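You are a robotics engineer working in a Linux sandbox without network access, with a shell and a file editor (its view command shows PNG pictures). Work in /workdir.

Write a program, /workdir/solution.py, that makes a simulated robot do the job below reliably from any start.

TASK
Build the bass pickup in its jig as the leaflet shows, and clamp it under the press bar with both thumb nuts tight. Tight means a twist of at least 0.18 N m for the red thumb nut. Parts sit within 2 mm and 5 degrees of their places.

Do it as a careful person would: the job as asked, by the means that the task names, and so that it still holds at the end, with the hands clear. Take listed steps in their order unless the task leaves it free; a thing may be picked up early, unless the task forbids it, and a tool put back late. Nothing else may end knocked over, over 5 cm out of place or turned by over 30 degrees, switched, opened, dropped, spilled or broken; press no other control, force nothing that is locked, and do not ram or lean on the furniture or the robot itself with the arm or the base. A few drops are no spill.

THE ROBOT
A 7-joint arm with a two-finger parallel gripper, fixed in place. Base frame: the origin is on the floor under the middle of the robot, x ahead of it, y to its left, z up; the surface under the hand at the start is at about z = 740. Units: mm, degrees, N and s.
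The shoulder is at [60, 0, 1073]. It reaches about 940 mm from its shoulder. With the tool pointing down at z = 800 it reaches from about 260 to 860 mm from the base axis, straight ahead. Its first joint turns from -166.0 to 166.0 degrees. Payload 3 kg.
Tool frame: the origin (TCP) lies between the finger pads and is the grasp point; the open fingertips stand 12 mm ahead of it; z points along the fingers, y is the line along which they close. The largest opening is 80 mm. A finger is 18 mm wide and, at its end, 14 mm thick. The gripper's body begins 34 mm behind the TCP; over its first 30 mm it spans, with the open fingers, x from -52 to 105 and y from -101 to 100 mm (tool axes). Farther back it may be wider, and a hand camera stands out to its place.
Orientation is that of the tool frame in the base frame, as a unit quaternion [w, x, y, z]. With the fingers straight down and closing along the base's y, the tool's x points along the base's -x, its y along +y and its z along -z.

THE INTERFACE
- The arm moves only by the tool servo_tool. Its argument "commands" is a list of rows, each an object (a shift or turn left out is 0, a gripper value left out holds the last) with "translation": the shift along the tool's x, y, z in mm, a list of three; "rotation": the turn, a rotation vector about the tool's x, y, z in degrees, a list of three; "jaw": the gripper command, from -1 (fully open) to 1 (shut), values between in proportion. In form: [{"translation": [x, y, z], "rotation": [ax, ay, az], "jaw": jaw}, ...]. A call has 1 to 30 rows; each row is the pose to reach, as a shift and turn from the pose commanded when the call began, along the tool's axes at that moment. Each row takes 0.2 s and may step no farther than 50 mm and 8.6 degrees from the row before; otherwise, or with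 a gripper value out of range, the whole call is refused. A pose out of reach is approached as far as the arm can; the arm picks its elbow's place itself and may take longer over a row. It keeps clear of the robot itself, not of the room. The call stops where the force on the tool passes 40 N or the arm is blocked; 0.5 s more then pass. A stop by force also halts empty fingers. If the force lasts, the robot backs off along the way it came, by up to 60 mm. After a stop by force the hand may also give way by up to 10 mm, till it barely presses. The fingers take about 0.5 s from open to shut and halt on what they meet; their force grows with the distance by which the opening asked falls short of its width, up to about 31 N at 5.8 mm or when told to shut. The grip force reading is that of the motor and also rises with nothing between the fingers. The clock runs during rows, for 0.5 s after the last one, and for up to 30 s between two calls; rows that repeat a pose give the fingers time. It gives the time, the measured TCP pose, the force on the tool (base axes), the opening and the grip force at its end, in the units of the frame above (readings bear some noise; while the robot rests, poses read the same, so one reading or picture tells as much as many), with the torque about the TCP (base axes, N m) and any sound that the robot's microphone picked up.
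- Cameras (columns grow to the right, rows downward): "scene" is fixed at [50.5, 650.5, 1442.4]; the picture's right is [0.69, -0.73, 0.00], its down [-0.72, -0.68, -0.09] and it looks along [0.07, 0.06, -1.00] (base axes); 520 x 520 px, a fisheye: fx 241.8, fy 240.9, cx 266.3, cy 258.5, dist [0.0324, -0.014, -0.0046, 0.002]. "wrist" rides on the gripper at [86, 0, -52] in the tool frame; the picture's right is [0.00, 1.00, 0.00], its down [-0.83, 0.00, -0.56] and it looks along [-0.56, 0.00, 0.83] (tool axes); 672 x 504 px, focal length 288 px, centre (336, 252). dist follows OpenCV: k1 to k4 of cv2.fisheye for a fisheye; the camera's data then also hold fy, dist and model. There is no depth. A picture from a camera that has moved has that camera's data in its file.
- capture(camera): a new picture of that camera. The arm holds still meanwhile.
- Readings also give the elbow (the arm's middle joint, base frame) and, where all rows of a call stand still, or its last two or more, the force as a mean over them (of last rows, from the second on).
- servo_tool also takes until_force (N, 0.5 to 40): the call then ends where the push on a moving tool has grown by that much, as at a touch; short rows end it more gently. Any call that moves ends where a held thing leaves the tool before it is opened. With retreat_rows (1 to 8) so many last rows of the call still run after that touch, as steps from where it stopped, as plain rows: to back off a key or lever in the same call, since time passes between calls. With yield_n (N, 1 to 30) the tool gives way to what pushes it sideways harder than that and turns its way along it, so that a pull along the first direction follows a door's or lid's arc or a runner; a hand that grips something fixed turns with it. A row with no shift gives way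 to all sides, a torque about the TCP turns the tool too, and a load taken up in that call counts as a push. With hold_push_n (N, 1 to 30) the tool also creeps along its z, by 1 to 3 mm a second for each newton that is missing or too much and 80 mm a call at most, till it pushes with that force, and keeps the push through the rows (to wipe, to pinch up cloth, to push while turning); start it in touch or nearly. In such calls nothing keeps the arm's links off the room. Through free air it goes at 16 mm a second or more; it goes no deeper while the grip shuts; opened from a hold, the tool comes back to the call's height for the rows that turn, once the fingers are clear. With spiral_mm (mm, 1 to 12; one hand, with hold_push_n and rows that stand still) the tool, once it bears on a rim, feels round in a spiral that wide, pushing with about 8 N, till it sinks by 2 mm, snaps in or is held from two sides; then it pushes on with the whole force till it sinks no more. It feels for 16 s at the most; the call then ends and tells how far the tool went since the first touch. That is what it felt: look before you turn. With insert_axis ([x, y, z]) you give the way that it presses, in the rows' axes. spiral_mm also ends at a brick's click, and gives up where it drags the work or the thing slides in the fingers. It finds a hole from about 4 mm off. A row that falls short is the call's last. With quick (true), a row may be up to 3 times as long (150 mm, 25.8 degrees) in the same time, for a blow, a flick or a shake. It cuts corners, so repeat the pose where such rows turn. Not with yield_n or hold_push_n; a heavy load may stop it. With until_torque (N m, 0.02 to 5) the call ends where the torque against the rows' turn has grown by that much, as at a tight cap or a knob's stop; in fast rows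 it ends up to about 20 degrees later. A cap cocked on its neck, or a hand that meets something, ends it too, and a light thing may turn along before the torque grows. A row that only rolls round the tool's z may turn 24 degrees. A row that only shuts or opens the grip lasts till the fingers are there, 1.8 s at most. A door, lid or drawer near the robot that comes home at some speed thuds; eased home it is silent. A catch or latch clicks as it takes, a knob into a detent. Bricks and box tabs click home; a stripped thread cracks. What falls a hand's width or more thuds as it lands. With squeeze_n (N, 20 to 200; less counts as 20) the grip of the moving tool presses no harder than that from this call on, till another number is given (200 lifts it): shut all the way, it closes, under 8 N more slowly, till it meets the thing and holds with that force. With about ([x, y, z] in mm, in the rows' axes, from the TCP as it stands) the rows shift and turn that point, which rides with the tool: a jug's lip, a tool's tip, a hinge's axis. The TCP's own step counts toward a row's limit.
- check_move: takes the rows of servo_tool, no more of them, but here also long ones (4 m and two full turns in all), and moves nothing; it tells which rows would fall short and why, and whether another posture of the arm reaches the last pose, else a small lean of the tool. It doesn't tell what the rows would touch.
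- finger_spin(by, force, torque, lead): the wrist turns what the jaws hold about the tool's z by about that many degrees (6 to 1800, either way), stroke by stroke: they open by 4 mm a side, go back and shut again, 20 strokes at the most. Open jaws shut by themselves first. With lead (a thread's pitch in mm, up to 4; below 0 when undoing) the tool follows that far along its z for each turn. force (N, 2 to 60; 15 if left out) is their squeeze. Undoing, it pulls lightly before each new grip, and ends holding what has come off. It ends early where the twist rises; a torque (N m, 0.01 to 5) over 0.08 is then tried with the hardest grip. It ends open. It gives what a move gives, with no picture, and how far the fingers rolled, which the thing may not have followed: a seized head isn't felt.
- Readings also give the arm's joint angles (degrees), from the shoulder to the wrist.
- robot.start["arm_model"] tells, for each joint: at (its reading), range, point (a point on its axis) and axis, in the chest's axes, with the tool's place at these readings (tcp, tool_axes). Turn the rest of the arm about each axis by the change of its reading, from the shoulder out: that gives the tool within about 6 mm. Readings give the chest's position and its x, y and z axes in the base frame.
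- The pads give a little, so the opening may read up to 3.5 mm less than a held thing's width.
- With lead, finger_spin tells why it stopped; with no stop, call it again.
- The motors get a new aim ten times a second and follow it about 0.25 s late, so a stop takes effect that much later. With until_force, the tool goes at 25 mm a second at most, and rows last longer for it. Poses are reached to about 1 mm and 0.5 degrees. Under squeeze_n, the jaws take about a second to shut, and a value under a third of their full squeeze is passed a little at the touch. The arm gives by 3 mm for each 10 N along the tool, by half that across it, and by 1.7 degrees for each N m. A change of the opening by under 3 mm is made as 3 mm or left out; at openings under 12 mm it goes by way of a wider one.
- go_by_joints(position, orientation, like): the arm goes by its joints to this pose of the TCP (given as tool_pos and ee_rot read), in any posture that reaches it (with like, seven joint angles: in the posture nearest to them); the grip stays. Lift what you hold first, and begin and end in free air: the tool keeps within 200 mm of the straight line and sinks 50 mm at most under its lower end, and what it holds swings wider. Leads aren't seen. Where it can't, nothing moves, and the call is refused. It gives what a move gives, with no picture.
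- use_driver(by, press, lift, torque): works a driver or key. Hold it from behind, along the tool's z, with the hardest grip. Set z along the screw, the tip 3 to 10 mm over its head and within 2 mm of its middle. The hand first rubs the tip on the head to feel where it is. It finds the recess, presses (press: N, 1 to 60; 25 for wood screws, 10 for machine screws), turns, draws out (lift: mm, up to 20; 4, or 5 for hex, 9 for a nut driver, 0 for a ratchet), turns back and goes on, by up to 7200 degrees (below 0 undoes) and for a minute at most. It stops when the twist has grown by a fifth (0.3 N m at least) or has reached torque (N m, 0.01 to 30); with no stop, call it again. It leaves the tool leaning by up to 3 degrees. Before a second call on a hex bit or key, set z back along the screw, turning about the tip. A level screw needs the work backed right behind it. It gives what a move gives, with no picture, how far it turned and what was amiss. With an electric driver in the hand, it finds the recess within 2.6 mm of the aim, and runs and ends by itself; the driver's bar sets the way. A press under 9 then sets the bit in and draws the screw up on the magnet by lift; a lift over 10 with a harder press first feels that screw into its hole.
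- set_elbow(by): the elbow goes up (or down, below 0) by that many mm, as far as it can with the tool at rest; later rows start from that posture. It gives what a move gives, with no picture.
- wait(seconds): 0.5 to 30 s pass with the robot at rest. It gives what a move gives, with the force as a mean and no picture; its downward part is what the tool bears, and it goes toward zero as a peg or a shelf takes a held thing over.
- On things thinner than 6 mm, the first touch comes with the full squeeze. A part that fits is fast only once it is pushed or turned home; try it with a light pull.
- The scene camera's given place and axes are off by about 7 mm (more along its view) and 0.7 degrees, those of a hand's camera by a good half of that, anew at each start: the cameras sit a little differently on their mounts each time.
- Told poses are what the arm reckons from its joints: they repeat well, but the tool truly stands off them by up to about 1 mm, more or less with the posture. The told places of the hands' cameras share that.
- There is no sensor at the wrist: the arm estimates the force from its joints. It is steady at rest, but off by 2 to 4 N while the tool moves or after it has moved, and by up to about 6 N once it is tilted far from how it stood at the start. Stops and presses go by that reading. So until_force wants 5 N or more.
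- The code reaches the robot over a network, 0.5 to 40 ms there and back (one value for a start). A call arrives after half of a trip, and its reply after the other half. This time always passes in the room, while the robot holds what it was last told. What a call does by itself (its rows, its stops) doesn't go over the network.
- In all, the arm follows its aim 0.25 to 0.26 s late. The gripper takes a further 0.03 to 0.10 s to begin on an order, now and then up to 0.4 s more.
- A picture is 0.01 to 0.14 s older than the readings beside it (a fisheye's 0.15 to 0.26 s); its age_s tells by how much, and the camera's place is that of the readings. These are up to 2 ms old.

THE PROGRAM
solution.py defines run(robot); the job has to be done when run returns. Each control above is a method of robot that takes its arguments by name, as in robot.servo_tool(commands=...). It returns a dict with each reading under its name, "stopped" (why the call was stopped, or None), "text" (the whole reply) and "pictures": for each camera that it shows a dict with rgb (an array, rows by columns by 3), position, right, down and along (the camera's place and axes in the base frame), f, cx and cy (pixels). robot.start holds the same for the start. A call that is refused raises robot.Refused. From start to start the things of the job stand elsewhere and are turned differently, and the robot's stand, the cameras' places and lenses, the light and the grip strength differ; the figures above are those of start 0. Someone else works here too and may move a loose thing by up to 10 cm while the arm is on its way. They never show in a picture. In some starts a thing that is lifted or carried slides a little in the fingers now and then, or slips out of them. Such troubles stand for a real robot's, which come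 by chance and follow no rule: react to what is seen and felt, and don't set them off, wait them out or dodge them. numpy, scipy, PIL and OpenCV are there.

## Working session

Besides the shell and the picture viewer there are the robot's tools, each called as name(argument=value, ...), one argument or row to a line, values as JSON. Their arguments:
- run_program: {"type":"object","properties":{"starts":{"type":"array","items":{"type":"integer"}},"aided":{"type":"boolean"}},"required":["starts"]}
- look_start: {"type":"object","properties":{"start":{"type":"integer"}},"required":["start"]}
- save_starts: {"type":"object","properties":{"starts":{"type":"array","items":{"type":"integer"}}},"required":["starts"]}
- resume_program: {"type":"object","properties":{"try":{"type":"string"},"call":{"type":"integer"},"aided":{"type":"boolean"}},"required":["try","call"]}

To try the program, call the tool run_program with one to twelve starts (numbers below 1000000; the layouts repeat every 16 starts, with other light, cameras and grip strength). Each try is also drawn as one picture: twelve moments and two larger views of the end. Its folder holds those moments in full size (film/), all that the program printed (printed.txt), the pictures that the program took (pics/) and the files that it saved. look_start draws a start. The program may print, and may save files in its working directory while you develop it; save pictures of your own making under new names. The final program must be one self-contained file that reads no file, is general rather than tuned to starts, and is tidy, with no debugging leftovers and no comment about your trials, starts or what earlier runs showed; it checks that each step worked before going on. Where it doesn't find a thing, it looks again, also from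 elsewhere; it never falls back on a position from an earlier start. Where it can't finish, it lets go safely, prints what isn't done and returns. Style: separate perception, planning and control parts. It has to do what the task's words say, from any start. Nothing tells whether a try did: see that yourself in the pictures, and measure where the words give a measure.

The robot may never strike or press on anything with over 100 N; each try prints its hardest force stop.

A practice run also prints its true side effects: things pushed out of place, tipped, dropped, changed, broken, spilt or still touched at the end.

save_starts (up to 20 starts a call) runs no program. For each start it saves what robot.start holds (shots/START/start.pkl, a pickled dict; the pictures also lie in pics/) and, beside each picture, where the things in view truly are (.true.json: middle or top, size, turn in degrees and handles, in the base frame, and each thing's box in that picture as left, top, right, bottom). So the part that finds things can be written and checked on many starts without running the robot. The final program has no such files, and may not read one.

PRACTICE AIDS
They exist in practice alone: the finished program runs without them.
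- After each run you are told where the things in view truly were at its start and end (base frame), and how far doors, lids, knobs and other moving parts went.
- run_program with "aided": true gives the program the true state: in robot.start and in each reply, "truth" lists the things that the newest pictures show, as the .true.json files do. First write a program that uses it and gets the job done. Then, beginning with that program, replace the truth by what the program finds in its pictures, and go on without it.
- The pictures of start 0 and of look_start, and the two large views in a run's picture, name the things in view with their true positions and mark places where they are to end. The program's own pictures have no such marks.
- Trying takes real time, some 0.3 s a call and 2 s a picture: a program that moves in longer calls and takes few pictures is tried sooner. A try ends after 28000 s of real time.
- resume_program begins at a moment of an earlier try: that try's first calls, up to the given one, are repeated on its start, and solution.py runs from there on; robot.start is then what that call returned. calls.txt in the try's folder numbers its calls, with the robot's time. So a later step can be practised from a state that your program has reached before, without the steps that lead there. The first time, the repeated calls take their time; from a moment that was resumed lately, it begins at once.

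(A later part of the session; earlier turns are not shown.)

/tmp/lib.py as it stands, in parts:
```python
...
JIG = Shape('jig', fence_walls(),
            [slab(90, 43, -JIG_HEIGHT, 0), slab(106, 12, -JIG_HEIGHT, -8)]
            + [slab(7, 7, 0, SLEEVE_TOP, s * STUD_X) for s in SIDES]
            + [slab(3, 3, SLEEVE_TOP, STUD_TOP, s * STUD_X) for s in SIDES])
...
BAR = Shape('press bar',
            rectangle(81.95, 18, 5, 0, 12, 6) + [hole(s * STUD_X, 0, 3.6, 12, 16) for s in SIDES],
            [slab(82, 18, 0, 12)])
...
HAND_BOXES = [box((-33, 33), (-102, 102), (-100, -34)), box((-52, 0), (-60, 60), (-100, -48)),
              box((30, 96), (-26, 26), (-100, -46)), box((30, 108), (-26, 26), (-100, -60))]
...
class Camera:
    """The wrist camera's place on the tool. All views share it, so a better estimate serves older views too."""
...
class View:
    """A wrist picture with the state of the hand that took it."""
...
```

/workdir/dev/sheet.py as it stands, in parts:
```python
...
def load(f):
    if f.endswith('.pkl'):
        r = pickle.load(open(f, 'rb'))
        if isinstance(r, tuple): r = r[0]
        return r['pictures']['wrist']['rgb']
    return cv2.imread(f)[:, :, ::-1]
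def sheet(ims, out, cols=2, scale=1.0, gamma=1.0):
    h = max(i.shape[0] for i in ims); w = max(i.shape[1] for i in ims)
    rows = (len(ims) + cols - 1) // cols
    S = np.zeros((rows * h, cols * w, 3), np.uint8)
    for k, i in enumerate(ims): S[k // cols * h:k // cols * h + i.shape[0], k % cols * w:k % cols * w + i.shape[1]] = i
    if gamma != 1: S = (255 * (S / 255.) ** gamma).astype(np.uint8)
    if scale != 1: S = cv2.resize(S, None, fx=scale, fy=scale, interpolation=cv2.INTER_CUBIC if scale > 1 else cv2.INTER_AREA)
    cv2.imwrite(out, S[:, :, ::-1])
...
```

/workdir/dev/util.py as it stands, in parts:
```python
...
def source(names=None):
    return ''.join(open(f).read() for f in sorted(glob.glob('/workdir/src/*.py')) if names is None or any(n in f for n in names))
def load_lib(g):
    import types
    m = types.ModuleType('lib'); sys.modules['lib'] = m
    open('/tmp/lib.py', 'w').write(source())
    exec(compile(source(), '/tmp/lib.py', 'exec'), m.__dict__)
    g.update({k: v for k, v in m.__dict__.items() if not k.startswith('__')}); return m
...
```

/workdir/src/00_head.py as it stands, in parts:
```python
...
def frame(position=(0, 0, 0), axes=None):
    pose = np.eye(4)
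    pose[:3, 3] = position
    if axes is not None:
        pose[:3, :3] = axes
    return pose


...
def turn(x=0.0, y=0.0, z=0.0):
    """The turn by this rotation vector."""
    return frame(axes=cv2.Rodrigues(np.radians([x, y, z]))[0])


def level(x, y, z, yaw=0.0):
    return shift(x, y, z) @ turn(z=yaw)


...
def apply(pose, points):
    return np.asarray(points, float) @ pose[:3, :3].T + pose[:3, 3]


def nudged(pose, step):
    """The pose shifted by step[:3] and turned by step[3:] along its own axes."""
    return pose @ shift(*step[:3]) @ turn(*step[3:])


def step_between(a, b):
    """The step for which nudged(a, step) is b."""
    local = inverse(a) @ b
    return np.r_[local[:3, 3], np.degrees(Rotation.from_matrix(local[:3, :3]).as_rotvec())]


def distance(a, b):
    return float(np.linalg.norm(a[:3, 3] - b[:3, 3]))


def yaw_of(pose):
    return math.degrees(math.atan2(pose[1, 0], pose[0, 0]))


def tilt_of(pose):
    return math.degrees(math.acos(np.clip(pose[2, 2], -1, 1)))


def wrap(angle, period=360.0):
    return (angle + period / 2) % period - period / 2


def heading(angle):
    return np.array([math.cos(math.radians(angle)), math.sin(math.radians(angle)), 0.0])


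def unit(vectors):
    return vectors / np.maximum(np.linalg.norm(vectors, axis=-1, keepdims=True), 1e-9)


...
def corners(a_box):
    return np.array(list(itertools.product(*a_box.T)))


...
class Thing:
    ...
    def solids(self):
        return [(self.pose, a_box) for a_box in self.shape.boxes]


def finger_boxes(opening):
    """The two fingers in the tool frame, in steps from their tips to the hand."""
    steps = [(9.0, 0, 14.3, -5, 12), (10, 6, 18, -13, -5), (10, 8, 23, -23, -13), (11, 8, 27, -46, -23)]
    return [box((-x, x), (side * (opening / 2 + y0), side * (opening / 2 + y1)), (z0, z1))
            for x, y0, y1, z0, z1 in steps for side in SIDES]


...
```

```bash
cd /workdir && cat > src/30_reach.py <<'E'


# ======================================================================================================================
# Planning
# ======================================================================================================================

SHOULDER = np.array([60.0, 0.0, 1073.0])
UPPER_ARM, FOREARM, ELBOW_OFFSET = 316.0, 384.0, 82.5
WRIST_BEHIND, WRIST_ASIDE = 207.0, 88.0
POINT_DOWN = turn(y=180)
ROW_SHIFT, ROW_TURN = 40.0, 7.5   # the longest steps that a row is given


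def pointing_down(position, yaw=0.0, lean=0.0):
    """A tool pose. The camera looks toward yaw; lean swings the fingers that way too."""
    return level(*position, yaw) @ turn(y=-lean) @ POINT_DOWN


def radius_of(pose):
    return math.dist(pose[:2, 3], SHOULDER[:2])


def bearing_of(pose):
    return math.degrees(math.atan2(pose[1, 3] - SHOULDER[1], pose[0, 3] - SHOULDER[0]))


def around_base(bearing, radius, z):
    return np.r_[SHOULDER[:2], z] + radius * heading(bearing)


def arm_joints(tool, slack=2.0):
    """The joint angles for a tool pose with the elbow straight up, or None where the arm doesn't get there at ease."""
    upper, fore = math.hypot(UPPER_ARM, ELBOW_OFFSET), math.hypot(FOREARM, ELBOW_OFFSET)
    forearm, along = heading(bearing_of(tool)), tool[:3, 2]
    for _ in range(5):
        aside = unit(forearm - (forearm @ along) * along)
        wrist = tool[:3, 3] - WRIST_BEHIND * along - WRIST_ASIDE * aside - SHOULDER
        span = float(np.clip(np.linalg.norm(wrist), 100, upper + fore - 1e-6))
        swing, slope = math.atan2(wrist[1], wrist[0]), math.atan2(math.hypot(*wrist[:2]), wrist[2])
        lift = slope - math.acos((upper ** 2 + span ** 2 - fore ** 2) / (2 * upper * span)) - math.asin(ELBOW_OFFSET / upper)
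        dip = slope + math.acos((fore ** 2 + span ** 2 - upper ** 2) / (2 * fore * span)) + math.asin(ELBOW_OFFSET / fore)
        link = (turn(z=math.degrees(swing)) @ turn(y=math.degrees(dip)))[:3, :3]
        forearm = link[:, 2]
    hand = link.T @ tool[:3, :3]
    joints = np.degrees([swing, lift, 0, dip - lift, math.atan2(hand[1, 2], hand[0, 2]),
                         math.acos(np.clip(hand[2, 2], -1, 1)), math.atan2(hand[2, 1], -hand[2, 0])])
    joints[6] = wrap(joints[6] + 45) - 45
    at_ease = (span < upper + fore - slack and joints[1] < 96 and joints[3] < 168 and abs(joints[4]) < 70
               and 4 < joints[5] < 160 and -195 < joints[6] < 105)
    return joints if at_ease else None


def to_polar(tool):
    """A tool pose as the arm likes to move: bearing, radius, height, lean sideways, lean inward, spin."""
    local = turn(z=-bearing_of(tool)) @ tool @ POINT_DOWN
    lean = unit(np.cross([0, 0, 1], local[:3, 2])) * tilt_of(local)
    spin = yaw_of(turn(*-lean) @ local)
    return np.array([bearing_of(tool), radius_of(tool), tool[2, 3], lean[0], lean[1], wrap(spin - 45) + 45])


def from_polar(polar):
    return level(*around_base(*polar[:3]), polar[0]) @ turn(*polar[3:5]) @ turn(z=polar[5]) @ POINT_DOWN


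def line(a, b, pace=ROW_SHIFT):
    """Poses on the straight way from a to b, at most pace apart."""
    step = step_between(a, b)
    count = max(1, math.ceil(np.linalg.norm(step[:3]) / pace), math.ceil(np.linalg.norm(step[3:]) / ROW_TURN))
    return [nudged(a, step * k / count) for k in range(1, count + 1)]


def sweep(a, b, pace=ROW_SHIFT):
    """Poses on the way round the base from a to b, both in polar form."""
    change = b - a
    length = np.linalg.norm([math.radians(change[0]) * max(a[1], b[1]), change[1], change[2]])
    angle = abs(change[0] + change[5]) + np.linalg.norm(change[3:5]) + abs(change[0]) * 0.3
    count = math.ceil(max(length / pace, angle / ROW_TURN) - 1e-6)
    return [from_polar(a + change * k / count) for k in range(1, count + 1)]


class Room:
    """A set of solid boxes, to be kept clear of."""

    def __init__(self, solids):
        poses = np.array([pose for pose, _ in solids])
        boxes = np.array([a_box for _, a_box in solids])
        self.axes = poses[:, :3, :3].transpose(0, 2, 1)
        self.middles = poses[:, :3, 3] + np.einsum('nij,nj->ni', poses[:, :3, :3], boxes.mean(1))
        self.halves = (boxes[:, 1] - boxes[:, 0]) / 2

    def clearance(self, other, enough=30.0):
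        """The least gap between the two sets, by separating axes; below zero where they overlap."""
        apart = other.middles[None] - self.middles[:, None]
        sizes = np.linalg.norm(self.halves, axis=1)[:, None] + np.linalg.norm(other.halves, axis=1)
        i, j = np.nonzero(np.linalg.norm(apart, axis=2) < sizes + enough)
        if not len(i):
            return enough
        a, b = self.axes[i], other.axes[j]
        crossed = np.cross(a[:, :, None], b[:, None]).reshape(-1, 9, 3)
        axes = unit(np.concatenate([a, b, crossed], axis=1))
        gaps = (np.abs(axes @ apart[i, j][..., None]) - np.abs(axes @ a.transpose(0, 2, 1)) @ self.halves[i][..., None]
                - np.abs(axes @ b.transpose(0, 2, 1)) @ other.halves[j][..., None])
        gaps[np.linalg.norm(axes, axis=2) < 0.5] = -np.inf
        return min(enough, float(gaps.max(1).min()))


def hand_solids(tool, opening):
    return [(tool, part) for part in finger_boxes(opening) + HAND_BOXES]


def lowest_point(solids):
    return min(apply(pose, corners(a_box))[:, 2].min() for pose, a_box in solids)
E
cat > src/50_arm.py <<'E'


# ======================================================================================================================
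# Control
# ======================================================================================================================

class Trouble(Exception):
    """A step didn't work."""


class Arm:
    """Moves the hand and keeps its latest readings."""

    def __init__(self, robot):
        self.robot, self.camera = robot, Camera()
        self.read(robot.start)

    def read(self, reply):
        w, x, y, z = reply['ee_rot']
        self.pose = frame(reply['tool_pos'], Rotation.from_quat([x, y, z, w]).as_matrix())
        self.opening, self.joints = reply['grip_width'], np.array(reply['joint angles'])
        self.force = np.array(reply.get('mean force', reply['contact_force']))
        self.stopped, self.text = reply['stopped'], reply['text']

    def look(self):
        return View(self.robot.capture(camera='wrist')['pictures']['wrist'], self.pose, self.opening, self.camera)

    def send(self, steps, opening=None, **options):
        """One call, with rows given as steps from where the tool stands."""
        rows = [{'translation': step[:3].tolist(), 'rotation': step[3:].tolist()} for step in np.array(steps, float)]
        if opening is not None:
            for row in rows:
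                row['jaw'] = float(np.clip(1 - opening / 40, -1, 1))
        self.read(self.robot.servo_tool(commands=rows, **options))

    def follow(self, poses, opening=None, **options):
        """Goes through the poses, a row for each, until something stops the arm."""
        for first in range(0, len(poses), 28):
            part = poses[first:first + 28]
            part = line(self.pose, part[0], 48)[:-1][:2] + part
            self.send([step_between(self.pose, pose) for pose in part], opening, **options)
            if self.stopped or distance(self.pose, part[-1]) > 20:
                return

    def straighten_elbow(self):
        """Puts the elbow back up, as planning takes it to be. The hand has to be high in free air."""
        joints = arm_joints(self.pose)
        if joints is not None and abs(self.joints[2]) > 15:
            x, y, z, w = Rotation.from_matrix(self.pose[:3, :3]).as_quat().tolist()
            self.read(self.robot.go_by_joints(position=self.pose[:3, 3].tolist(), orientation=[w, x, y, z],
                                              like=joints.tolist()))
E
cat > dev/build.py <<'E'
"""build.py [extra.py ...]: solution.py = src/*.py + extras"""
import sys; sys.path.insert(0,'/workdir/dev')
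from util import source
open('/workdir/solution.py','w').write(source()+''.join('\n\n'+open(f).read() for f in sys.argv[1:]))
compile(open('/workdir/solution.py').read(),'solution.py','exec')
E
cat > dev/x_survey.py <<'E'
import pickle
def keep(view, name):
    pickle.dump(dict(rgb=view.image.astype(np.uint8), f=view.focal, cx=view.centre[0]+.5, cy=view.centre[1]+.5, tool=view.tool, opening=view.opening, mount=view.camera.mount), open(f'v_{name}.pkl', 'wb'))
def run(robot):
    np.set_printoptions(precision=1, suppress=True, linewidth=200)
    arm = Arm(robot)
    print(arm.joints, arm_joints(arm.pose))
    arm.straighten_elbow()
    print(arm.joints, arm.pose[:3, 3])
    spots = [(b, 400, 1020, 0, 0, 0) for b in (85, 50, 15, -20)] + [(b, 640, 980, 0, 0, 0) for b in (-30, -5, 20, 45, 70, 95)] + [(b, 740, 1000, 0, 0, 175) for b in (90, 65, 40, 15, -10, -35)]
    for k, s in enumerate(spots):
        path = sweep(to_polar(arm.pose), np.array(s, float))
        arm.follow(path + path[-1:])
        if k % 3 == 0: print(k, arm.stopped, step_between(path[-1], arm.pose), arm.joints, arm_joints(arm.pose))
        keep(arm.look(), f's{k:02d}')
E
python3 dev/build.py dev/x_survey.py && python3 - <<'E'
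import sys; sys.path.insert(0,'dev')
from util import *; load_lib(globals())
np.set_printoptions(precision=1,suppress=True)
print(arm_joints(pointing_down((538.5,1.8,1011.4))), arm_joints(pointing_down((296.4,469.8,1013.0))))
print(arm_joints(pointing_down((676.1,275.1,846.8),0,-30)))
for r in (770,780,790,800): print(r,arm_joints(pointing_down((60+r,0,755))),arm_joints(pointing_down((60+r,0,755),180)))
p=pointing_down((500,300,800),70,20); print(to_polar(p),np.abs(from_polar(to_polar(p))-p).max())
for s in [(0,740,1000,0,0,175),(0,640,980,0,0,0)]: print(arm_joints(from_polar(np.array(s,float))))
import time
R=Room([s for k in range(10) for s in Thing(BAR,level(500+30*k,0,740,30)).solids()]+Thing(JIG,level(600,100,756,90)).solids()); t=time.time()
for i in range(100): c=R.clearance(Room(hand_solids(pointing_down((600,0,770)),30)))
print(c,(time.time()-t)/100)
E
```

```text
[  0.2  -7.5   0.  136.6  -0.   50.8   0.2] [ 63.3   0.1   0.  127.4  -0.   52.4  63.3]
[20.9 58.7  0.  58.1 10.3 91.6 18.6]
770 [ 0.  66.9  0.  59.2  0.  53.9  0. ] [  -0.    66.9    0.    59.2    0.    53.9 -180. ]
780 [ 0.  70.2  0.  52.9  0.  56.9  0. ] [  -0.    70.2    0.    52.9    0.    56.9 -180. ]
790 [ 0.  74.6  0.  44.6  0.  60.8  0. ] [  -0.    74.6    0.    44.6    0.    60.8 -180. ]
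800 None None
[ 34.3 532.5 800.   11.7 -16.2  35.7] 5.684341886080802e-14
[  -0.    39.2    0.    71.5    0.    69.3 -175. ]
[  0.   20.9   0.  104.    0.   55.1   0. ]
-9.0 0.00027286052703857423
```

run_program(
  starts=[0,1,2,3,4,5,6,7],
)

```text
start 0: the program ran to its end; ended at 46 s after 33 calls; force stops 0; side effects: none; picture: runs/005_start0/film.png
truly, at the start (base frame, mm): brass baseplate middle [623.0, 626.0, 746.0], turned 129.0 degrees; wound coil middle [548.0, 232.0, 747.0], turned 30.0 degrees; wound coil middle [669.0, 477.0, 747.0], turned -31.0 degrees; rod magnet middle [777.0, 56.0, 749.0], turned 62.0 degrees; rod magnet middle [468.0, 49.0, 749.0], turned 139.0 degrees; rod magnet middle [545.0, 158.0, 749.0], turned -25.0 degrees; rod magnet middle [479.0, 166.0, 749.0], turned 120.0 degrees; rod magnet middle [464.0, 19.0, 749.0], turned 17.0 degrees; rod magnet middle [607.0, -25.0, 749.0], turned -66.0 degrees; pickup cover shell middle [534.0, 375.0, 748.0], turned -92.0 degrees; press bar middle [700.0, 100.0, 746.0], turned -93.0 degrees; red thumb nut middle [654.0, -45.0, 747.0], turned -86.0 degrees; red thumb nut middle [462.0, -58.0, 747.0], turned -138.0 degrees; magnet holder middle [610.0, 75.0, 748.0], turned -90.0 degrees
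truly, at the end (base frame, mm): brass baseplate middle [623.0, 626.0, 746.0], turned 129.0 degrees; wound coil middle [548.0, 232.0, 747.0], turned 30.0 degrees; wound coil middle [669.0, 477.0, 747.0], turned -31.0 degrees; rod magnet middle [777.0, 56.0, 749.0], turned 62.0 degrees; rod magnet middle [464.0, 19.0, 749.0], turned 17.0 degrees; rod magnet middle [607.0, -25.0, 749.0], turned -66.0 degrees; rod magnet middle [706.0, 381.0, 749.0], turned 14.0 degrees; pickup cover shell middle [534.0, 375.0, 748.0], turned -92.0 degrees; press bar middle [700.0, 100.0, 746.0], turned -93.0 degrees; red thumb nut middle [654.0, -45.0, 747.0], turned -86.0 degrees; red thumb nut middle [462.0, -58.0, 747.0], turned -138.0 degrees
[  5.1 -23.6 -30.5 142.2 -13.6  59.2 -16.1] [-27.1 -20.3   0.  142.5   0.   57.8 -27.1]
[-27.8 -20.3   0.6 142.5   0.4  57.9 -27.4] [ 437.5 -193.6 1055.7]
0 None [ 0.7  0.4  2.   0.   0.2 -0.1] [ 35.8 -32.2  48.1 148.6  28.   57.8 -21.8] [ 85.1 -21.9   0.  150.   -0.   52.1   0. ]
3 None [ 0.4  0.3 -0.4 -0.  -0.1  0.4] [-30.1 -22.5  10.  149.8   4.9  52.4  -3.4] [-20.  -22.2   0.  149.9   0.   52.2   0.4]
6 None [ 0.2 -1.   0.2  0.1  0.5  0.3] [ -3.4  23.2  26.1 103.3 -12.2  56.7   8. ] [ 19.9  21.1   0.  103.6  -0.2  55.8   0.3]
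9 None [ 0.6 -0.2 -0.3  0.1 -0.4 -0. ] [ 49.9  30.9  51.8 103.3 -28.1  59.2  17.6] [ 95.   20.6   0.  104.5  -0.1  54.5   0. ]
12 None [-1.1  0.4 -0.8 -0.1 -0.   0.1] [   4.1   55.5   61.    69.3  -47.1   80.  -154.7] [  40.    38.9    0.    71.9   -0.1   69.3 -174.9]
15 None [ 0.4 -0.2  0.7  0.1  0.1 -0.1] [ -66.3   50.3   50.4   69.8  -37.6   76.  -158.4] [ -35.    39.3    0.    71.6    0.2   69.1 -175.2]

start 1: the program ran to its end; ended at 42 s after 32 calls; force stops 0; side effects: none; picture: runs/005_start1/film.png
truly, at the start (base frame, mm): brass baseplate middle [714.0, 432.0, 746.0], turned 144.0 degrees; wound coil middle [458.0, 174.0, 747.0], turned -67.0 degrees; wound coil middle [720.0, 230.0, 747.0], turned 94.0 degrees; rod magnet middle [435.0, 77.0, 749.0], turned -83.0 degrees; rod magnet middle [633.0, -180.0, 749.0], turned -119.0 degrees; rod magnet middle [580.0, 315.0, 749.0], turned -26.0 degrees; rod magnet middle [586.0, -137.0, 749.0], turned -7.0 degrees; rod magnet middle [696.0, -257.0, 749.0], turned 19.0 degrees; rod magnet middle [697.0, -87.0, 749.0], turned 35.0 degrees; rod magnet middle [743.0, -68.0, 749.0], turned 117.0 degrees; rod magnet middle [436.0, -197.0, 749.0], turned -33.0 degrees; pickup cover shell middle [572.0, 530.0, 748.0], turned -131.0 degrees; press bar middle [852.0, -151.0, 746.0], turned -160.0 degrees; red thumb nut middle [494.0, -9.0, 747.0], turned -170.0 degrees; red thumb nut middle [554.0, 188.0, 747.0], turned -84.0 degrees; magnet holder middle [610.0, -25.0, 748.0], turned -90.0 degrees
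truly, at the end (base frame, mm): brass baseplate middle [714.0, 432.0, 746.0], turned 144.0 degrees; wound coil middle [458.0, 174.0, 747.0], turned -67.0 degrees; wound coil middle [720.0, 230.0, 747.0], turned 94.0 degrees; rod magnet middle [633.0, -180.0, 749.0], turned -119.0 degrees; rod magnet middle [580.0, 315.0, 749.0], turned -26.0 degrees; rod magnet middle [586.0, -137.0, 749.0], turned -7.0 degrees; rod magnet middle [696.0, -257.0, 749.0], turned 19.0 degrees; rod magnet middle [697.0, -87.0, 749.0], turned 35.0 degrees; rod magnet middle [743.0, -68.0, 749.0], turned 117.0 degrees; rod magnet middle [436.0, -197.0, 749.0], turned -33.0 degrees; pickup cover shell middle [572.0, 530.0, 748.0], turned -131.0 degrees; press bar middle [852.0, -151.0, 746.0], turned -160.0 degrees; red thumb nut middle [494.0, -9.0, 747.0], turned -170.0 degrees; red thumb nut middle [554.0, 188.0, 747.0], turned -84.0 degrees
[ 15.7 -36.7   0.9 148.6   0.6  68.1  16.2] [ 16.7 -36.6   0.  148.5   0.   68.1  16.7]
[ 15.7 -36.7   0.9 148.6   0.6  68.1  16.2] [ 397.9  101.5 1102.2]
0 None [-0.1  0.4  0.4  0.   0.   0.1] [ 57.  -24.7  27.7 149.5  14.   53.5 -10.8] [ 85.1 -22.    0.  149.8   0.   52.2   0.2]
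3 None [ 0.7  0.2 -0.8  0.1 -0.   0. ] [ -3.7 -23.1 -16.1 149.7  -8.   52.8   6.4] [-19.9 -22.3   0.  149.9  -0.1  52.4   0.2]
6 None [ 0.6  0.1  0.4  0.1  0.  -0.3] [ 19.1  20.8   1.  104.1  -0.5  55.1   0.1] [ 20.   20.8   0.  104.1  -0.1  55.1  -0.2]
9 None [ 0.9 -0.6 -0.5  0.1 -0.1  0.2] [ 66.4  23.9  31.9 104.  -14.9  56.2   9.6] [ 95.   20.7   0.  104.3  -0.1  55.    0.2]
12 None [-0.3  0.2  0.7  0.2 -0.2  0.1] [  14.    46.    40.    70.5  -28.6   73.4 -161.8] [  39.9   39.3    0.    71.5    0.2   69.4 -175. ]
15 None [-1.2  0.1 -0.8  0.1  0.2 -0. ] [ -46.8   39.9   17.1   72.   -11.6   69.5 -169.4] [ -35.    38.7    0.    72.3    0.1   68.8 -175.1]

start 2: the program ran to its end; ended at 41 s after 32 calls; force stops 0; side effects: none; picture: runs/005_start2/film.png
truly, at the start (base frame, mm): brass baseplate middle [583.0, 414.0, 753.0], turned 154.0 degrees; wound coil middle [734.0, 192.0, 747.0], turned -63.0 degrees; wound coil middle [531.0, 161.0, 747.0], turned 131.0 degrees; rod magnet middle [441.0, -26.0, 749.0], turned -19.0 degrees; rod magnet middle [682.0, 64.0, 749.0], turned -28.0 degrees; rod magnet middle [530.0, 259.0, 749.0], turned -159.0 degrees; rod magnet middle [578.0, 280.0, 749.0], turned 143.0 degrees; rod magnet middle [383.0, 17.0, 749.0], turned -82.0 degrees; rod magnet middle [601.0, 85.0, 749.0], turned 20.0 degrees; rod magnet middle [493.0, -69.0, 749.0], turned 33.0 degrees; pickup cover shell middle [710.0, 498.0, 748.0], turned 109.0 degrees; press bar middle [891.0, -81.0, 746.0], turned -163.0 degrees; red thumb nut middle [619.0, -221.0, 747.0], turned -34.0 degrees; red thumb nut middle [704.0, -103.0, 747.0], turned 26.0 degrees; plate rest middle [626.0, 415.0, 745.0], turned -103.0 degrees
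truly, at the end (base frame, mm): brass baseplate middle [583.0, 414.0, 753.0], turned 154.0 degrees; wound coil middle [734.0, 192.0, 747.0], turned -63.0 degrees; wound coil middle [531.0, 161.0, 747.0], turned 131.0 degrees; rod magnet middle [441.0, -26.0, 749.0], turned -19.0 degrees; rod magnet middle [682.0, 64.0, 749.0], turned -28.0 degrees; rod magnet middle [748.0, 72.0, 749.0], turned 46.0 degrees; rod magnet middle [578.0, 280.0, 749.0], turned 143.0 degrees; rod magnet middle [383.0, 17.0, 749.0], turned -82.0 degrees; rod magnet middle [601.0, 85.0, 749.0], turned 20.0 degrees; rod magnet middle [493.0, -69.0, 749.0], turned 33.0 degrees; pickup cover shell middle [710.0, 498.0, 748.0], turned 109.0 degrees; press bar middle [891.0, -81.0, 746.0], turned -163.0 degrees; red thumb nut middle [619.0, -221.0, 747.0], turned -34.0 degrees; red thumb nut middle [704.0, -103.0, 747.0], turned 26.0 degrees
[ 54.  -16.4  -4.3 139.8  -1.4  56.7  50.7] [ 49.6 -16.4   0.  139.7   0.1  56.7  49.5]
[ 54.  -16.4  -4.3 139.8  -1.4  56.7  50.7] [ 347.7  338.1 1049.9]
0 None [ 0.9 -0.1  0.1  0.2  0.2  0.2] [ 79.8 -22.2   5.2 149.8   2.3  52.4  -1.6] [ 85.  -22.1   0.  149.8  -0.2  52.4   0.4]
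3 None [ 1.2 -0.7 -1.   0.2 -0.   0.1] [ 17.1 -27.6 -36.5 149.2 -19.9  55.2  15.7] [-20.  -22.4   0.  149.9  -0.3  52.4   0.3]
6 None [ 1.2  0.6 -0.5 -0.1 -0.1 -0.1] [ 42.7  22.6 -25.2 104.1  11.6  55.7  -7.6] [ 20.   20.6   0.  104.4   0.1  54.9  -0.2]
9 None [ 0.2 -0.4  0.6  0.  -0.3  0.1] [ 89.4  20.9   6.2 104.3  -2.7  54.7   1.7] [ 95.   20.7   0.  104.4  -0.   54.6   0. ]
12 None [-0.1  0.1 -0.1 -0.1 -0.1 -0.2] [  30.7   40.    13.5   71.3   -9.3   69.8 -170.7] [  40.    39.3    0.    71.3   -0.1   69.5 -175.1]
15 None [-0.9  0.6 -1.  -0.2  0.1  0.1] [ -27.1   39.4  -11.4   71.8    7.5   69.4 -178.5] [ -35.    38.9    0.    71.9   -0.2   69.1 -174.8]

start 3: the program ran to its end; ended at 44 s after 32 calls; force stops 0; side effects: none; picture: runs/005_start3/film.png
truly, at the start (base frame, mm): brass baseplate middle [457.0, 257.0, 746.0], turned -97.0 degrees; wound coil middle [712.0, 493.0, 747.0], turned -90.0 degrees; rod magnet middle [905.0, 88.0, 749.0], turned -153.0 degrees; rod magnet middle [751.0, 394.0, 749.0], turned 77.0 degrees; rod magnet middle [724.0, 292.0, 749.0], turned 79.0 degrees; rod magnet middle [492.0, 175.0, 749.0], turned -50.0 degrees; rod magnet middle [599.0, 189.0, 749.0], turned -31.0 degrees; rod magnet middle [788.0, 42.0, 749.0], turned -4.0 degrees; rod magnet middle [773.0, 281.0, 749.0], turned 111.0 degrees; rod magnet middle [592.0, 417.0, 749.0], turned 165.0 degrees; pickup cover shell middle [567.0, 636.0, 748.0], turned 155.0 degrees; press bar middle [718.0, 65.0, 746.0], turned -104.0 degrees; red thumb nut middle [648.0, -89.0, 747.0], turned 119.0 degrees; red thumb nut middle [475.0, 77.0, 747.0], turned 46.0 degrees; magnet holder middle [610.0, 75.0, 748.0], turned -90.0 degrees
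truly, at the end (base frame, mm): brass baseplate middle [457.0, 257.0, 746.0], turned -97.0 degrees; rod magnet middle [724.0, 292.0, 749.0], turned 79.0 degrees; rod magnet middle [599.0, 189.0, 749.0], turned -31.0 degrees; rod magnet middle [788.0, 42.0, 749.0], turned -4.0 degrees; rod magnet middle [592.0, 417.0, 749.0], turned 165.0 degrees; pickup cover shell middle [567.0, 636.0, 748.0], turned 155.0 degrees; press bar middle [718.0, 65.0, 746.0], turned -104.0 degrees; red thumb nut middle [648.0, -89.0, 747.0], turned 119.0 degrees
[ 11.  -22.5   1.2 152.2   0.6  50.3  11.7] [ 12.1 -22.5   0.  152.2   0.   50.3  12.1]
[ 11.  -22.5   1.2 152.2   0.6  50.3  11.7] [ 442.8   82.4 1008. ]
0 None [ 0.7  0.6  0.3 -0.2  0.2 -0.1] [ 55.4 -25.   29.3 149.3  14.9  54.  -11.7] [ 85.  -22.1   0.  149.8   0.2  52.4  -0.1]
3 None [ 0.1  0.3 -0.6  0.2  0.4  0. ] [ -6.6 -22.5 -13.2 149.4  -6.5  53.    5.2] [-19.9 -21.9   0.  149.4  -0.2  52.9   0.3]
6 None [ 1.2  0.6 -0.2  0.1  0.  -0.1] [ 19.   20.7   1.2 104.2  -0.6  55.1   0.2] [ 20.1  20.7   0.  104.2  -0.1  55.1   0. ]
9 None [ 1.2 -0.1  0.9 -0.   0.  -0.3] [ 64.8  24.5  33.8 103.9 -16.1  56.4   9.9] [ 95.   20.8   0.  104.3   0.   54.9  -0.3]
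12 None [-0.3  0.1 -1.3 -0.2  0.4  0.1] [  13.6   45.7   40.7   71.   -29.6   73.  -161.1] [  40.1   38.8    0.    72.2   -0.3   68.7 -174.7]
15 None [ 1.  -1.5 -1.6 -0.3 -0.1 -0.2] [ -48.2   41.1   19.8   70.5  -13.9   70.8 -168.5] [ -34.8   39.6    0.    70.6   -0.3   70.  -175. ]

start 4: the program ran to its end; ended at 43 s after 32 calls; force stops 0; side effects: none; picture: runs/005_start4/film.png
truly, at the start (base frame, mm): brass baseplate middle [498.0, 496.0, 746.0], turned -141.0 degrees; wound coil middle [753.0, 505.0, 747.0], turned -37.0 degrees; wound coil middle [548.0, 358.0, 747.0], turned 39.0 degrees; rod magnet middle [616.0, 273.0, 749.0], turned -154.0 degrees; rod magnet middle [785.0, 293.0, 749.0], turned 82.0 degrees; rod magnet middle [608.0, -11.0, 749.0], turned -98.0 degrees; rod magnet middle [614.0, 220.0, 749.0], turned -113.0 degrees; rod magnet middle [729.0, 218.0, 749.0], turned 114.0 degrees; rod magnet middle [542.0, 261.0, 749.0], turned -29.0 degrees; rod magnet middle [574.0, 162.0, 749.0], turned -127.0 degrees; rod magnet middle [804.0, 371.0, 749.0], turned 171.0 degrees; pickup cover shell middle [546.0, 683.0, 748.0], turned 172.0 degrees; press bar middle [780.0, 149.0, 746.0], turned -87.0 degrees; red thumb nut middle [510.0, 71.0, 747.0], turned -108.0 degrees
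truly, at the end (base frame, mm): brass baseplate middle [498.0, 496.0, 746.0], turned -141.0 degrees; wound coil middle [753.0, 505.0, 747.0], turned -37.0 degrees; wound coil middle [548.0, 358.0, 747.0], turned 39.0 degrees; rod magnet middle [616.0, 273.0, 749.0], turned -154.0 degrees; rod magnet middle [614.0, 220.0, 749.0], turned -113.0 degrees; rod magnet middle [729.0, 218.0, 749.0], turned 114.0 degrees; pickup cover shell middle [546.0, 683.0, 748.0], turned 172.0 degrees; press bar middle [780.0, 149.0, 746.0], turned -87.0 degrees; red thumb nut middle [510.0, 71.0, 747.0], turned -108.0 degrees; red thumb nut middle [845.0, -19.0, 747.0], turned -58.0 degrees
[ 53.  -18.2  -0.8 136.   -0.3  62.2  52.4] [ 52.1 -18.2   0.  136.    0.   62.1  52.1]
[ 53.  -18.2  -0.8 136.   -0.3  62.2  52.4] [ 334.   351.6 1085.5]
0 None [-0.4  0.1 -0.6  0.2  0.1  0.3] [ 78.3 -22.1   6.7 149.6   3.   52.6  -2. ] [ 85.1 -22.    0.  149.6  -0.3  52.4   0.6]
3 None [ 0.5 -0.4  0.1 -0.2 -0.1  0. ] [ 16.  -27.  -35.6 149.4 -18.8  54.5  14.7] [-20.1 -22.2   0.  149.9   0.3  52.2  -0.3]
6 None [-0.3 -0.9 -0.7 -0.1  0.1  0.2] [ 41.5  22.7 -24.1 103.5  11.   56.2  -6.8] [ 19.9  20.9   0.  103.8   0.2  55.4  -0. ]
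9 None [ 0.5 -0.7 -0.2 -0.   0.3 -0.1] [ 86.2  21.3   9.7 103.7  -4.2  55.8   2.5] [ 94.9  20.9   0.  103.8   0.   55.6  -0.2]
12 None [-1.8  1.  -1.2 -0.   0.1  0.2] [  29.2   39.6   15.6   72.1  -10.6   69.6 -169.8] [  39.9   38.6    0.    72.4   -0.    68.9 -174.8]
15 None [ 0.8 -1.3 -0.1  0.2 -0.1 -0.1] [ -27.9   39.9  -10.3   71.     7.3   69.8 -178.5] [ -35.    39.5    0.    71.     0.2   69.5 -175.2]

start 5: the program ran to its end; ended at 43 s after 32 calls; force stops 0; side effects: none; picture: runs/005_start5/film.png
truly, at the start (base frame, mm): brass baseplate middle [437.0, 684.0, 746.0], turned -18.0 degrees; wound coil middle [437.0, 379.0, 747.0], turned -41.0 degrees; wound coil middle [333.0, 480.0, 747.0], turned -16.0 degrees; rod magnet middle [540.0, 572.0, 749.0], turned -74.0 degrees; rod magnet middle [686.0, 488.0, 749.0], turned -16.0 degrees; rod magnet middle [717.0, 522.0, 749.0], turned 19.0 degrees; rod magnet middle [521.0, 426.0, 749.0], turned -37.0 degrees; rod magnet middle [589.0, 580.0, 749.0], turned -3.0 degrees; rod magnet middle [819.0, 78.0, 749.0], turned -24.0 degrees; rod magnet middle [736.0, 406.0, 749.0], turned 18.0 degrees; rod magnet middle [731.0, 132.0, 749.0], turned -127.0 degrees; pickup cover shell middle [233.0, 692.0, 748.0], turned -162.0 degrees; press bar middle [493.0, 210.0, 746.0], turned 145.0 degrees; red thumb nut middle [867.0, 216.0, 747.0], turned -125.0 degrees; red thumb nut middle [788.0, 316.0, 747.0], turned -32.0 degrees
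truly, at the end (base frame, mm): brass baseplate middle [437.0, 684.0, 746.0], turned -18.0 degrees; wound coil middle [437.0, 379.0, 747.0], turned -41.0 degrees; wound coil middle [333.0, 480.0, 747.0], turned -16.0 degrees; rod magnet middle [686.0, 488.0, 749.0], turned -16.0 degrees; rod magnet middle [589.0, 580.0, 749.0], turned -3.0 degrees; rod magnet middle [819.0, 78.0, 749.0], turned -24.0 degrees; rod magnet middle [731.0, 132.0, 749.0], turned -127.0 degrees; pickup cover shell middle [233.0, 692.0, 748.0], turned -162.0 degrees; press bar middle [493.0, 210.0, 746.0], turned 145.0 degrees
[  3.3 -33.6   1.1 145.9   0.7  67.8   4. ] [  4.6 -33.6   0.  145.8   0.   67.8   4.7]
[  3.3 -33.6   1.1 145.9   0.7  67.8   4. ] [ 427.2   29.3 1106.1]
0 None [ 0.5  0.6  0.  -0.1 -0.1 -0.4] [ 50.5 -26.6  34.  149.4  18.   54.4 -14.3] [ 85.1 -22.2   0.  149.9   0.1  52.2  -0.4]
3 None [-0.1  0.3 -0.6  0.1  0.1  0.1] [-11.  -22.3  -8.8 149.6  -4.4  52.6   3.6] [-19.9 -22.    0.  149.7  -0.2  52.5   0.3]
6 None [-0.1  0.8  1.   0.2  0.3 -0.1] [ 13.3  21.3   7.5 103.7  -3.5  55.5   2.2] [ 20.1  21.1   0.  103.7  -0.2  55.4   0.1]
9 None [ 0.7 -0.2 -0.9 -0.2 -0.2 -0.1] [ 61.   25.5  38.2 103.7 -18.3  56.9  11.5] [ 94.9  20.6   0.  104.3   0.2  54.9  -0.3]
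12 None [-0.5 -0.3 -0.1  0.1  0.1  0.1] [  10.1   48.6   47.2   70.4  -34.7   75.  -159.1] [  40.    39.     0.    72.     0.1   68.9 -174.9]
15 None [-1.7 -0.1 -0.2 -0.   0.3  0.2] [ -55.3   42.4   30.2   71.9  -21.    70.9 -164.7] [ -35.    38.6    0.    72.6   -0.1   68.6 -174.7]

start 6: the program ran to its end; ended at 44 s after 33 calls; force stops 0; side effects: none; picture: runs/005_start6/film.png
truly, at the start (base frame, mm): brass baseplate middle [509.0, 302.0, 746.0], turned -169.0 degrees; wound coil middle [553.0, 393.0, 747.0], turned 143.0 degrees; wound coil middle [798.0, 405.0, 747.0], turned 68.0 degrees; rod magnet middle [660.0, -9.0, 749.0], turned 86.0 degrees; rod magnet middle [730.0, -86.0, 749.0], turned 82.0 degrees; rod magnet middle [787.0, 200.0, 749.0], turned -29.0 degrees; rod magnet middle [797.0, 106.0, 749.0], turned -124.0 degrees; rod magnet middle [614.0, 288.0, 749.0], turned -129.0 degrees; rod magnet middle [793.0, 274.0, 749.0], turned 168.0 degrees; rod magnet middle [794.0, 331.0, 749.0], turned 164.0 degrees; rod magnet middle [598.0, 85.0, 749.0], turned 124.0 degrees; press bar middle [530.0, 115.0, 746.0], turned -62.0 degrees; red thumb nut middle [753.0, -34.0, 747.0], turned -11.0 degrees; red thumb nut middle [788.0, 50.0, 747.0], turned 69.0 degrees; magnet holder middle [660.0, 125.0, 748.0], turned -90.0 degrees
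truly, at the end (base frame, mm): brass baseplate middle [509.0, 302.0, 746.0], turned -169.0 degrees; wound coil middle [553.0, 393.0, 747.0], turned 143.0 degrees; wound coil middle [798.0, 405.0, 747.0], turned 68.0 degrees; rod magnet middle [660.0, -9.0, 749.0], turned 86.0 degrees; rod magnet middle [730.0, -86.0, 749.0], turned 82.0 degrees; rod magnet middle [787.0, 200.0, 749.0], turned -29.0 degrees; rod magnet middle [797.0, 106.0, 749.0], turned -124.0 degrees; rod magnet middle [614.0, 288.0, 749.0], turned -129.0 degrees; rod magnet middle [794.0, 331.0, 749.0], turned 164.0 degrees; rod magnet middle [598.0, 85.0, 749.0], turned 124.0 degrees; pickup cover shell middle [594.0, 672.0, 748.0], turned -73.0 degrees; press bar middle [530.0, 115.0, 746.0], turned -62.0 degrees; red thumb nut middle [753.0, -34.0, 747.0], turned -11.0 degrees; red thumb nut middle [788.0, 50.0, 747.0], turned 69.0 degrees
[  9.2 -13.  -21.2 134.2  -5.5  58.2  -8.6] [-12.9 -12.2   0.  134.3   0.   57.9 -12.9]
[-12.3 -12.2  -0.5 134.2  -0.1  57.9 -12.8] [ 519.2 -104.9 1058.2]
0 None [ 0.3 -0.1  0.2  0.2 -0.   0.3] [ 43.3 -28.8  40.9 149.   22.4  55.7 -17.2] [ 85.  -22.1   0.  149.9  -0.2  52.2   0.4]
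3 None [ 0.8  0.3  0.6 -0.2  0.2  0.1] [-18.6 -22.1  -1.4 149.9  -0.4  52.3   0.5] [-20.  -22.1   0.  149.9   0.3  52.3  -0. ]
6 None [ 1.6  0.5 -0.5 -0.4  0.1 -0.1] [  4.8  21.4  16.7 104.3  -6.9  55.3   4.2] [ 20.   20.6   0.  104.3   0.4  55.1  -0.4]
9 None [-0.6 -0.3 -1.7  0.  -0.3  0.1] [ 55.   28.2  45.6 103.1 -23.3  58.3  14.7] [ 95.   20.7   0.  104.   -0.   54.9   0. ]
12 None [-1.   0.3  0.  -0.   0.1 -0. ] [   6.3   52.2   55.1   69.9  -41.7   77.6 -156.6] [  40.    38.9    0.    72.1   -0.    68.9 -175. ]
15 None [-1.5  0.4 -0.7  0.  -0.3  0.3] [ -61.1   45.8   40.3   70.6  -28.8   73.6 -161.3] [ -35.    39.     0.    71.7    0.1   69.6 -174.7]

start 7: the program ran to its end; ended at 43 s after 32 calls; force stops 0; side effects: none; picture: runs/005_start7/film.png
truly, at the start (base frame, mm): brass baseplate middle [71.0, 747.0, 746.0], turned 139.0 degrees; wound coil middle [547.0, 649.0, 747.0], turned 94.0 degrees; wound coil middle [351.0, 507.0, 747.0], turned 88.0 degrees; rod magnet middle [629.0, 592.0, 749.0], turned -20.0 degrees; rod magnet middle [491.0, 389.0, 749.0], turned 176.0 degrees; rod magnet middle [651.0, 328.0, 749.0], turned -164.0 degrees; rod magnet middle [619.0, 632.0, 749.0], turned 24.0 degrees; rod magnet middle [429.0, 429.0, 749.0], turned -168.0 degrees; rod magnet middle [467.0, 404.0, 749.0], turned 64.0 degrees; rod magnet middle [650.0, 271.0, 749.0], turned 158.0 degrees; pickup cover shell middle [199.0, 657.0, 748.0], turned 122.0 degrees; press bar middle [718.0, 490.0, 746.0], turned -50.0 degrees; red thumb nut middle [541.0, 296.0, 747.0], turned -13.0 degrees; red thumb nut middle [748.0, 333.0, 747.0], turned 89.0 degrees; magnet holder middle [590.0, 414.0, 748.0], turned -45.0 degrees
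truly, at the end (base frame, mm): wound coil middle [547.0, 649.0, 747.0], turned 94.0 degrees; wound coil middle [351.0, 507.0, 747.0], turned 88.0 degrees; rod magnet middle [629.0, 592.0, 749.0], turned -20.0 degrees; rod magnet middle [651.0, 328.0, 749.0], turned -164.0 degrees; rod magnet middle [619.0, 632.0, 749.0], turned 24.0 degrees; rod magnet middle [650.0, 271.0, 749.0], turned 158.0 degrees; pickup cover shell middle [199.0, 657.0, 748.0], turned 122.0 degrees; press bar middle [718.0, 490.0, 746.0], turned -50.0 degrees; red thumb nut middle [748.0, 333.0, 747.0], turned 89.0 degrees
[ 39.  -14.4   0.6 144.2   0.3  50.2  39.6] [ 39.7 -14.4   0.  144.2   0.   50.2  39.8]
[ 39.  -14.4   0.6 144.2   0.3  50.2  39.6] [ 396.6  279.2 1010.4]
0 None [-0.4  0.1 -0.1  0.1  0.1  0.2] [ 70.2 -22.7  14.7 149.6   6.9  52.7  -5.2] [ 85.  -21.9   0.  149.7  -0.1  52.3   0.3]
3 None [-1.   0.7  0.  -0.2 -0.2 -0.2] [  8.8 -24.8 -28.4 149.4 -14.3  53.4  11.1] [-20.  -22.    0.  149.8   0.2  52.   -0.3]
6 None [-0.1 -0.3 -1.6 -0.4 -0.2  0.1] [ 33.4  21.3 -14.9 104.    7.   55.4  -4.5] [ 19.9  20.7   0.  104.1   0.5  55.1  -0.4]
9 None [ 0.6 -0.9  0.9  0.2  0.   0.1] [ 79.3  21.8  17.4 104.   -7.9  55.4   5.1] [ 95.   20.9   0.  104.2  -0.2  55.    0.1]
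12 None [-0.2  0.4 -1.2 -0.1 -0.1  0.1] [  22.9   41.7   25.5   71.   -17.7   71.  -166.6] [  40.    39.2    0.    71.3   -0.1   69.6 -174.9]
15 None [-0.1 -0.3 -1.2 -0.2  0.3 -0.2] [ -36.4   38.9    2.2   71.9   -1.7   69.  -174.3] [ -34.9   38.9    0.    72.    -0.3   68.8 -175. ]
```

```bash
cd /workdir && sed -i '/print(/d' dev/x_survey.py && python3 dev/build.py dev/x_survey.py && cat >> dev/util.py <<'E'
def load_view(path, camera=None):
    import lib
    d = pickle.load(open(path, 'rb'))
    if camera is None:
        camera = lib.Camera(); camera.mount = d['mount']
    return lib.View(d, d['tool'], d['opening'], camera)
E
python3 - <<'E'
import sys; sys.path.insert(0,'dev')
from util import *; load_lib(globals())
sheet([load_view(f'runs/005_start2/v_s{k:02d}.pkl').image.astype(np.uint8) for k in (1,2,5,6,12,13)],'view/a.png',3,0.85)
E
```

```text
(no output)
```

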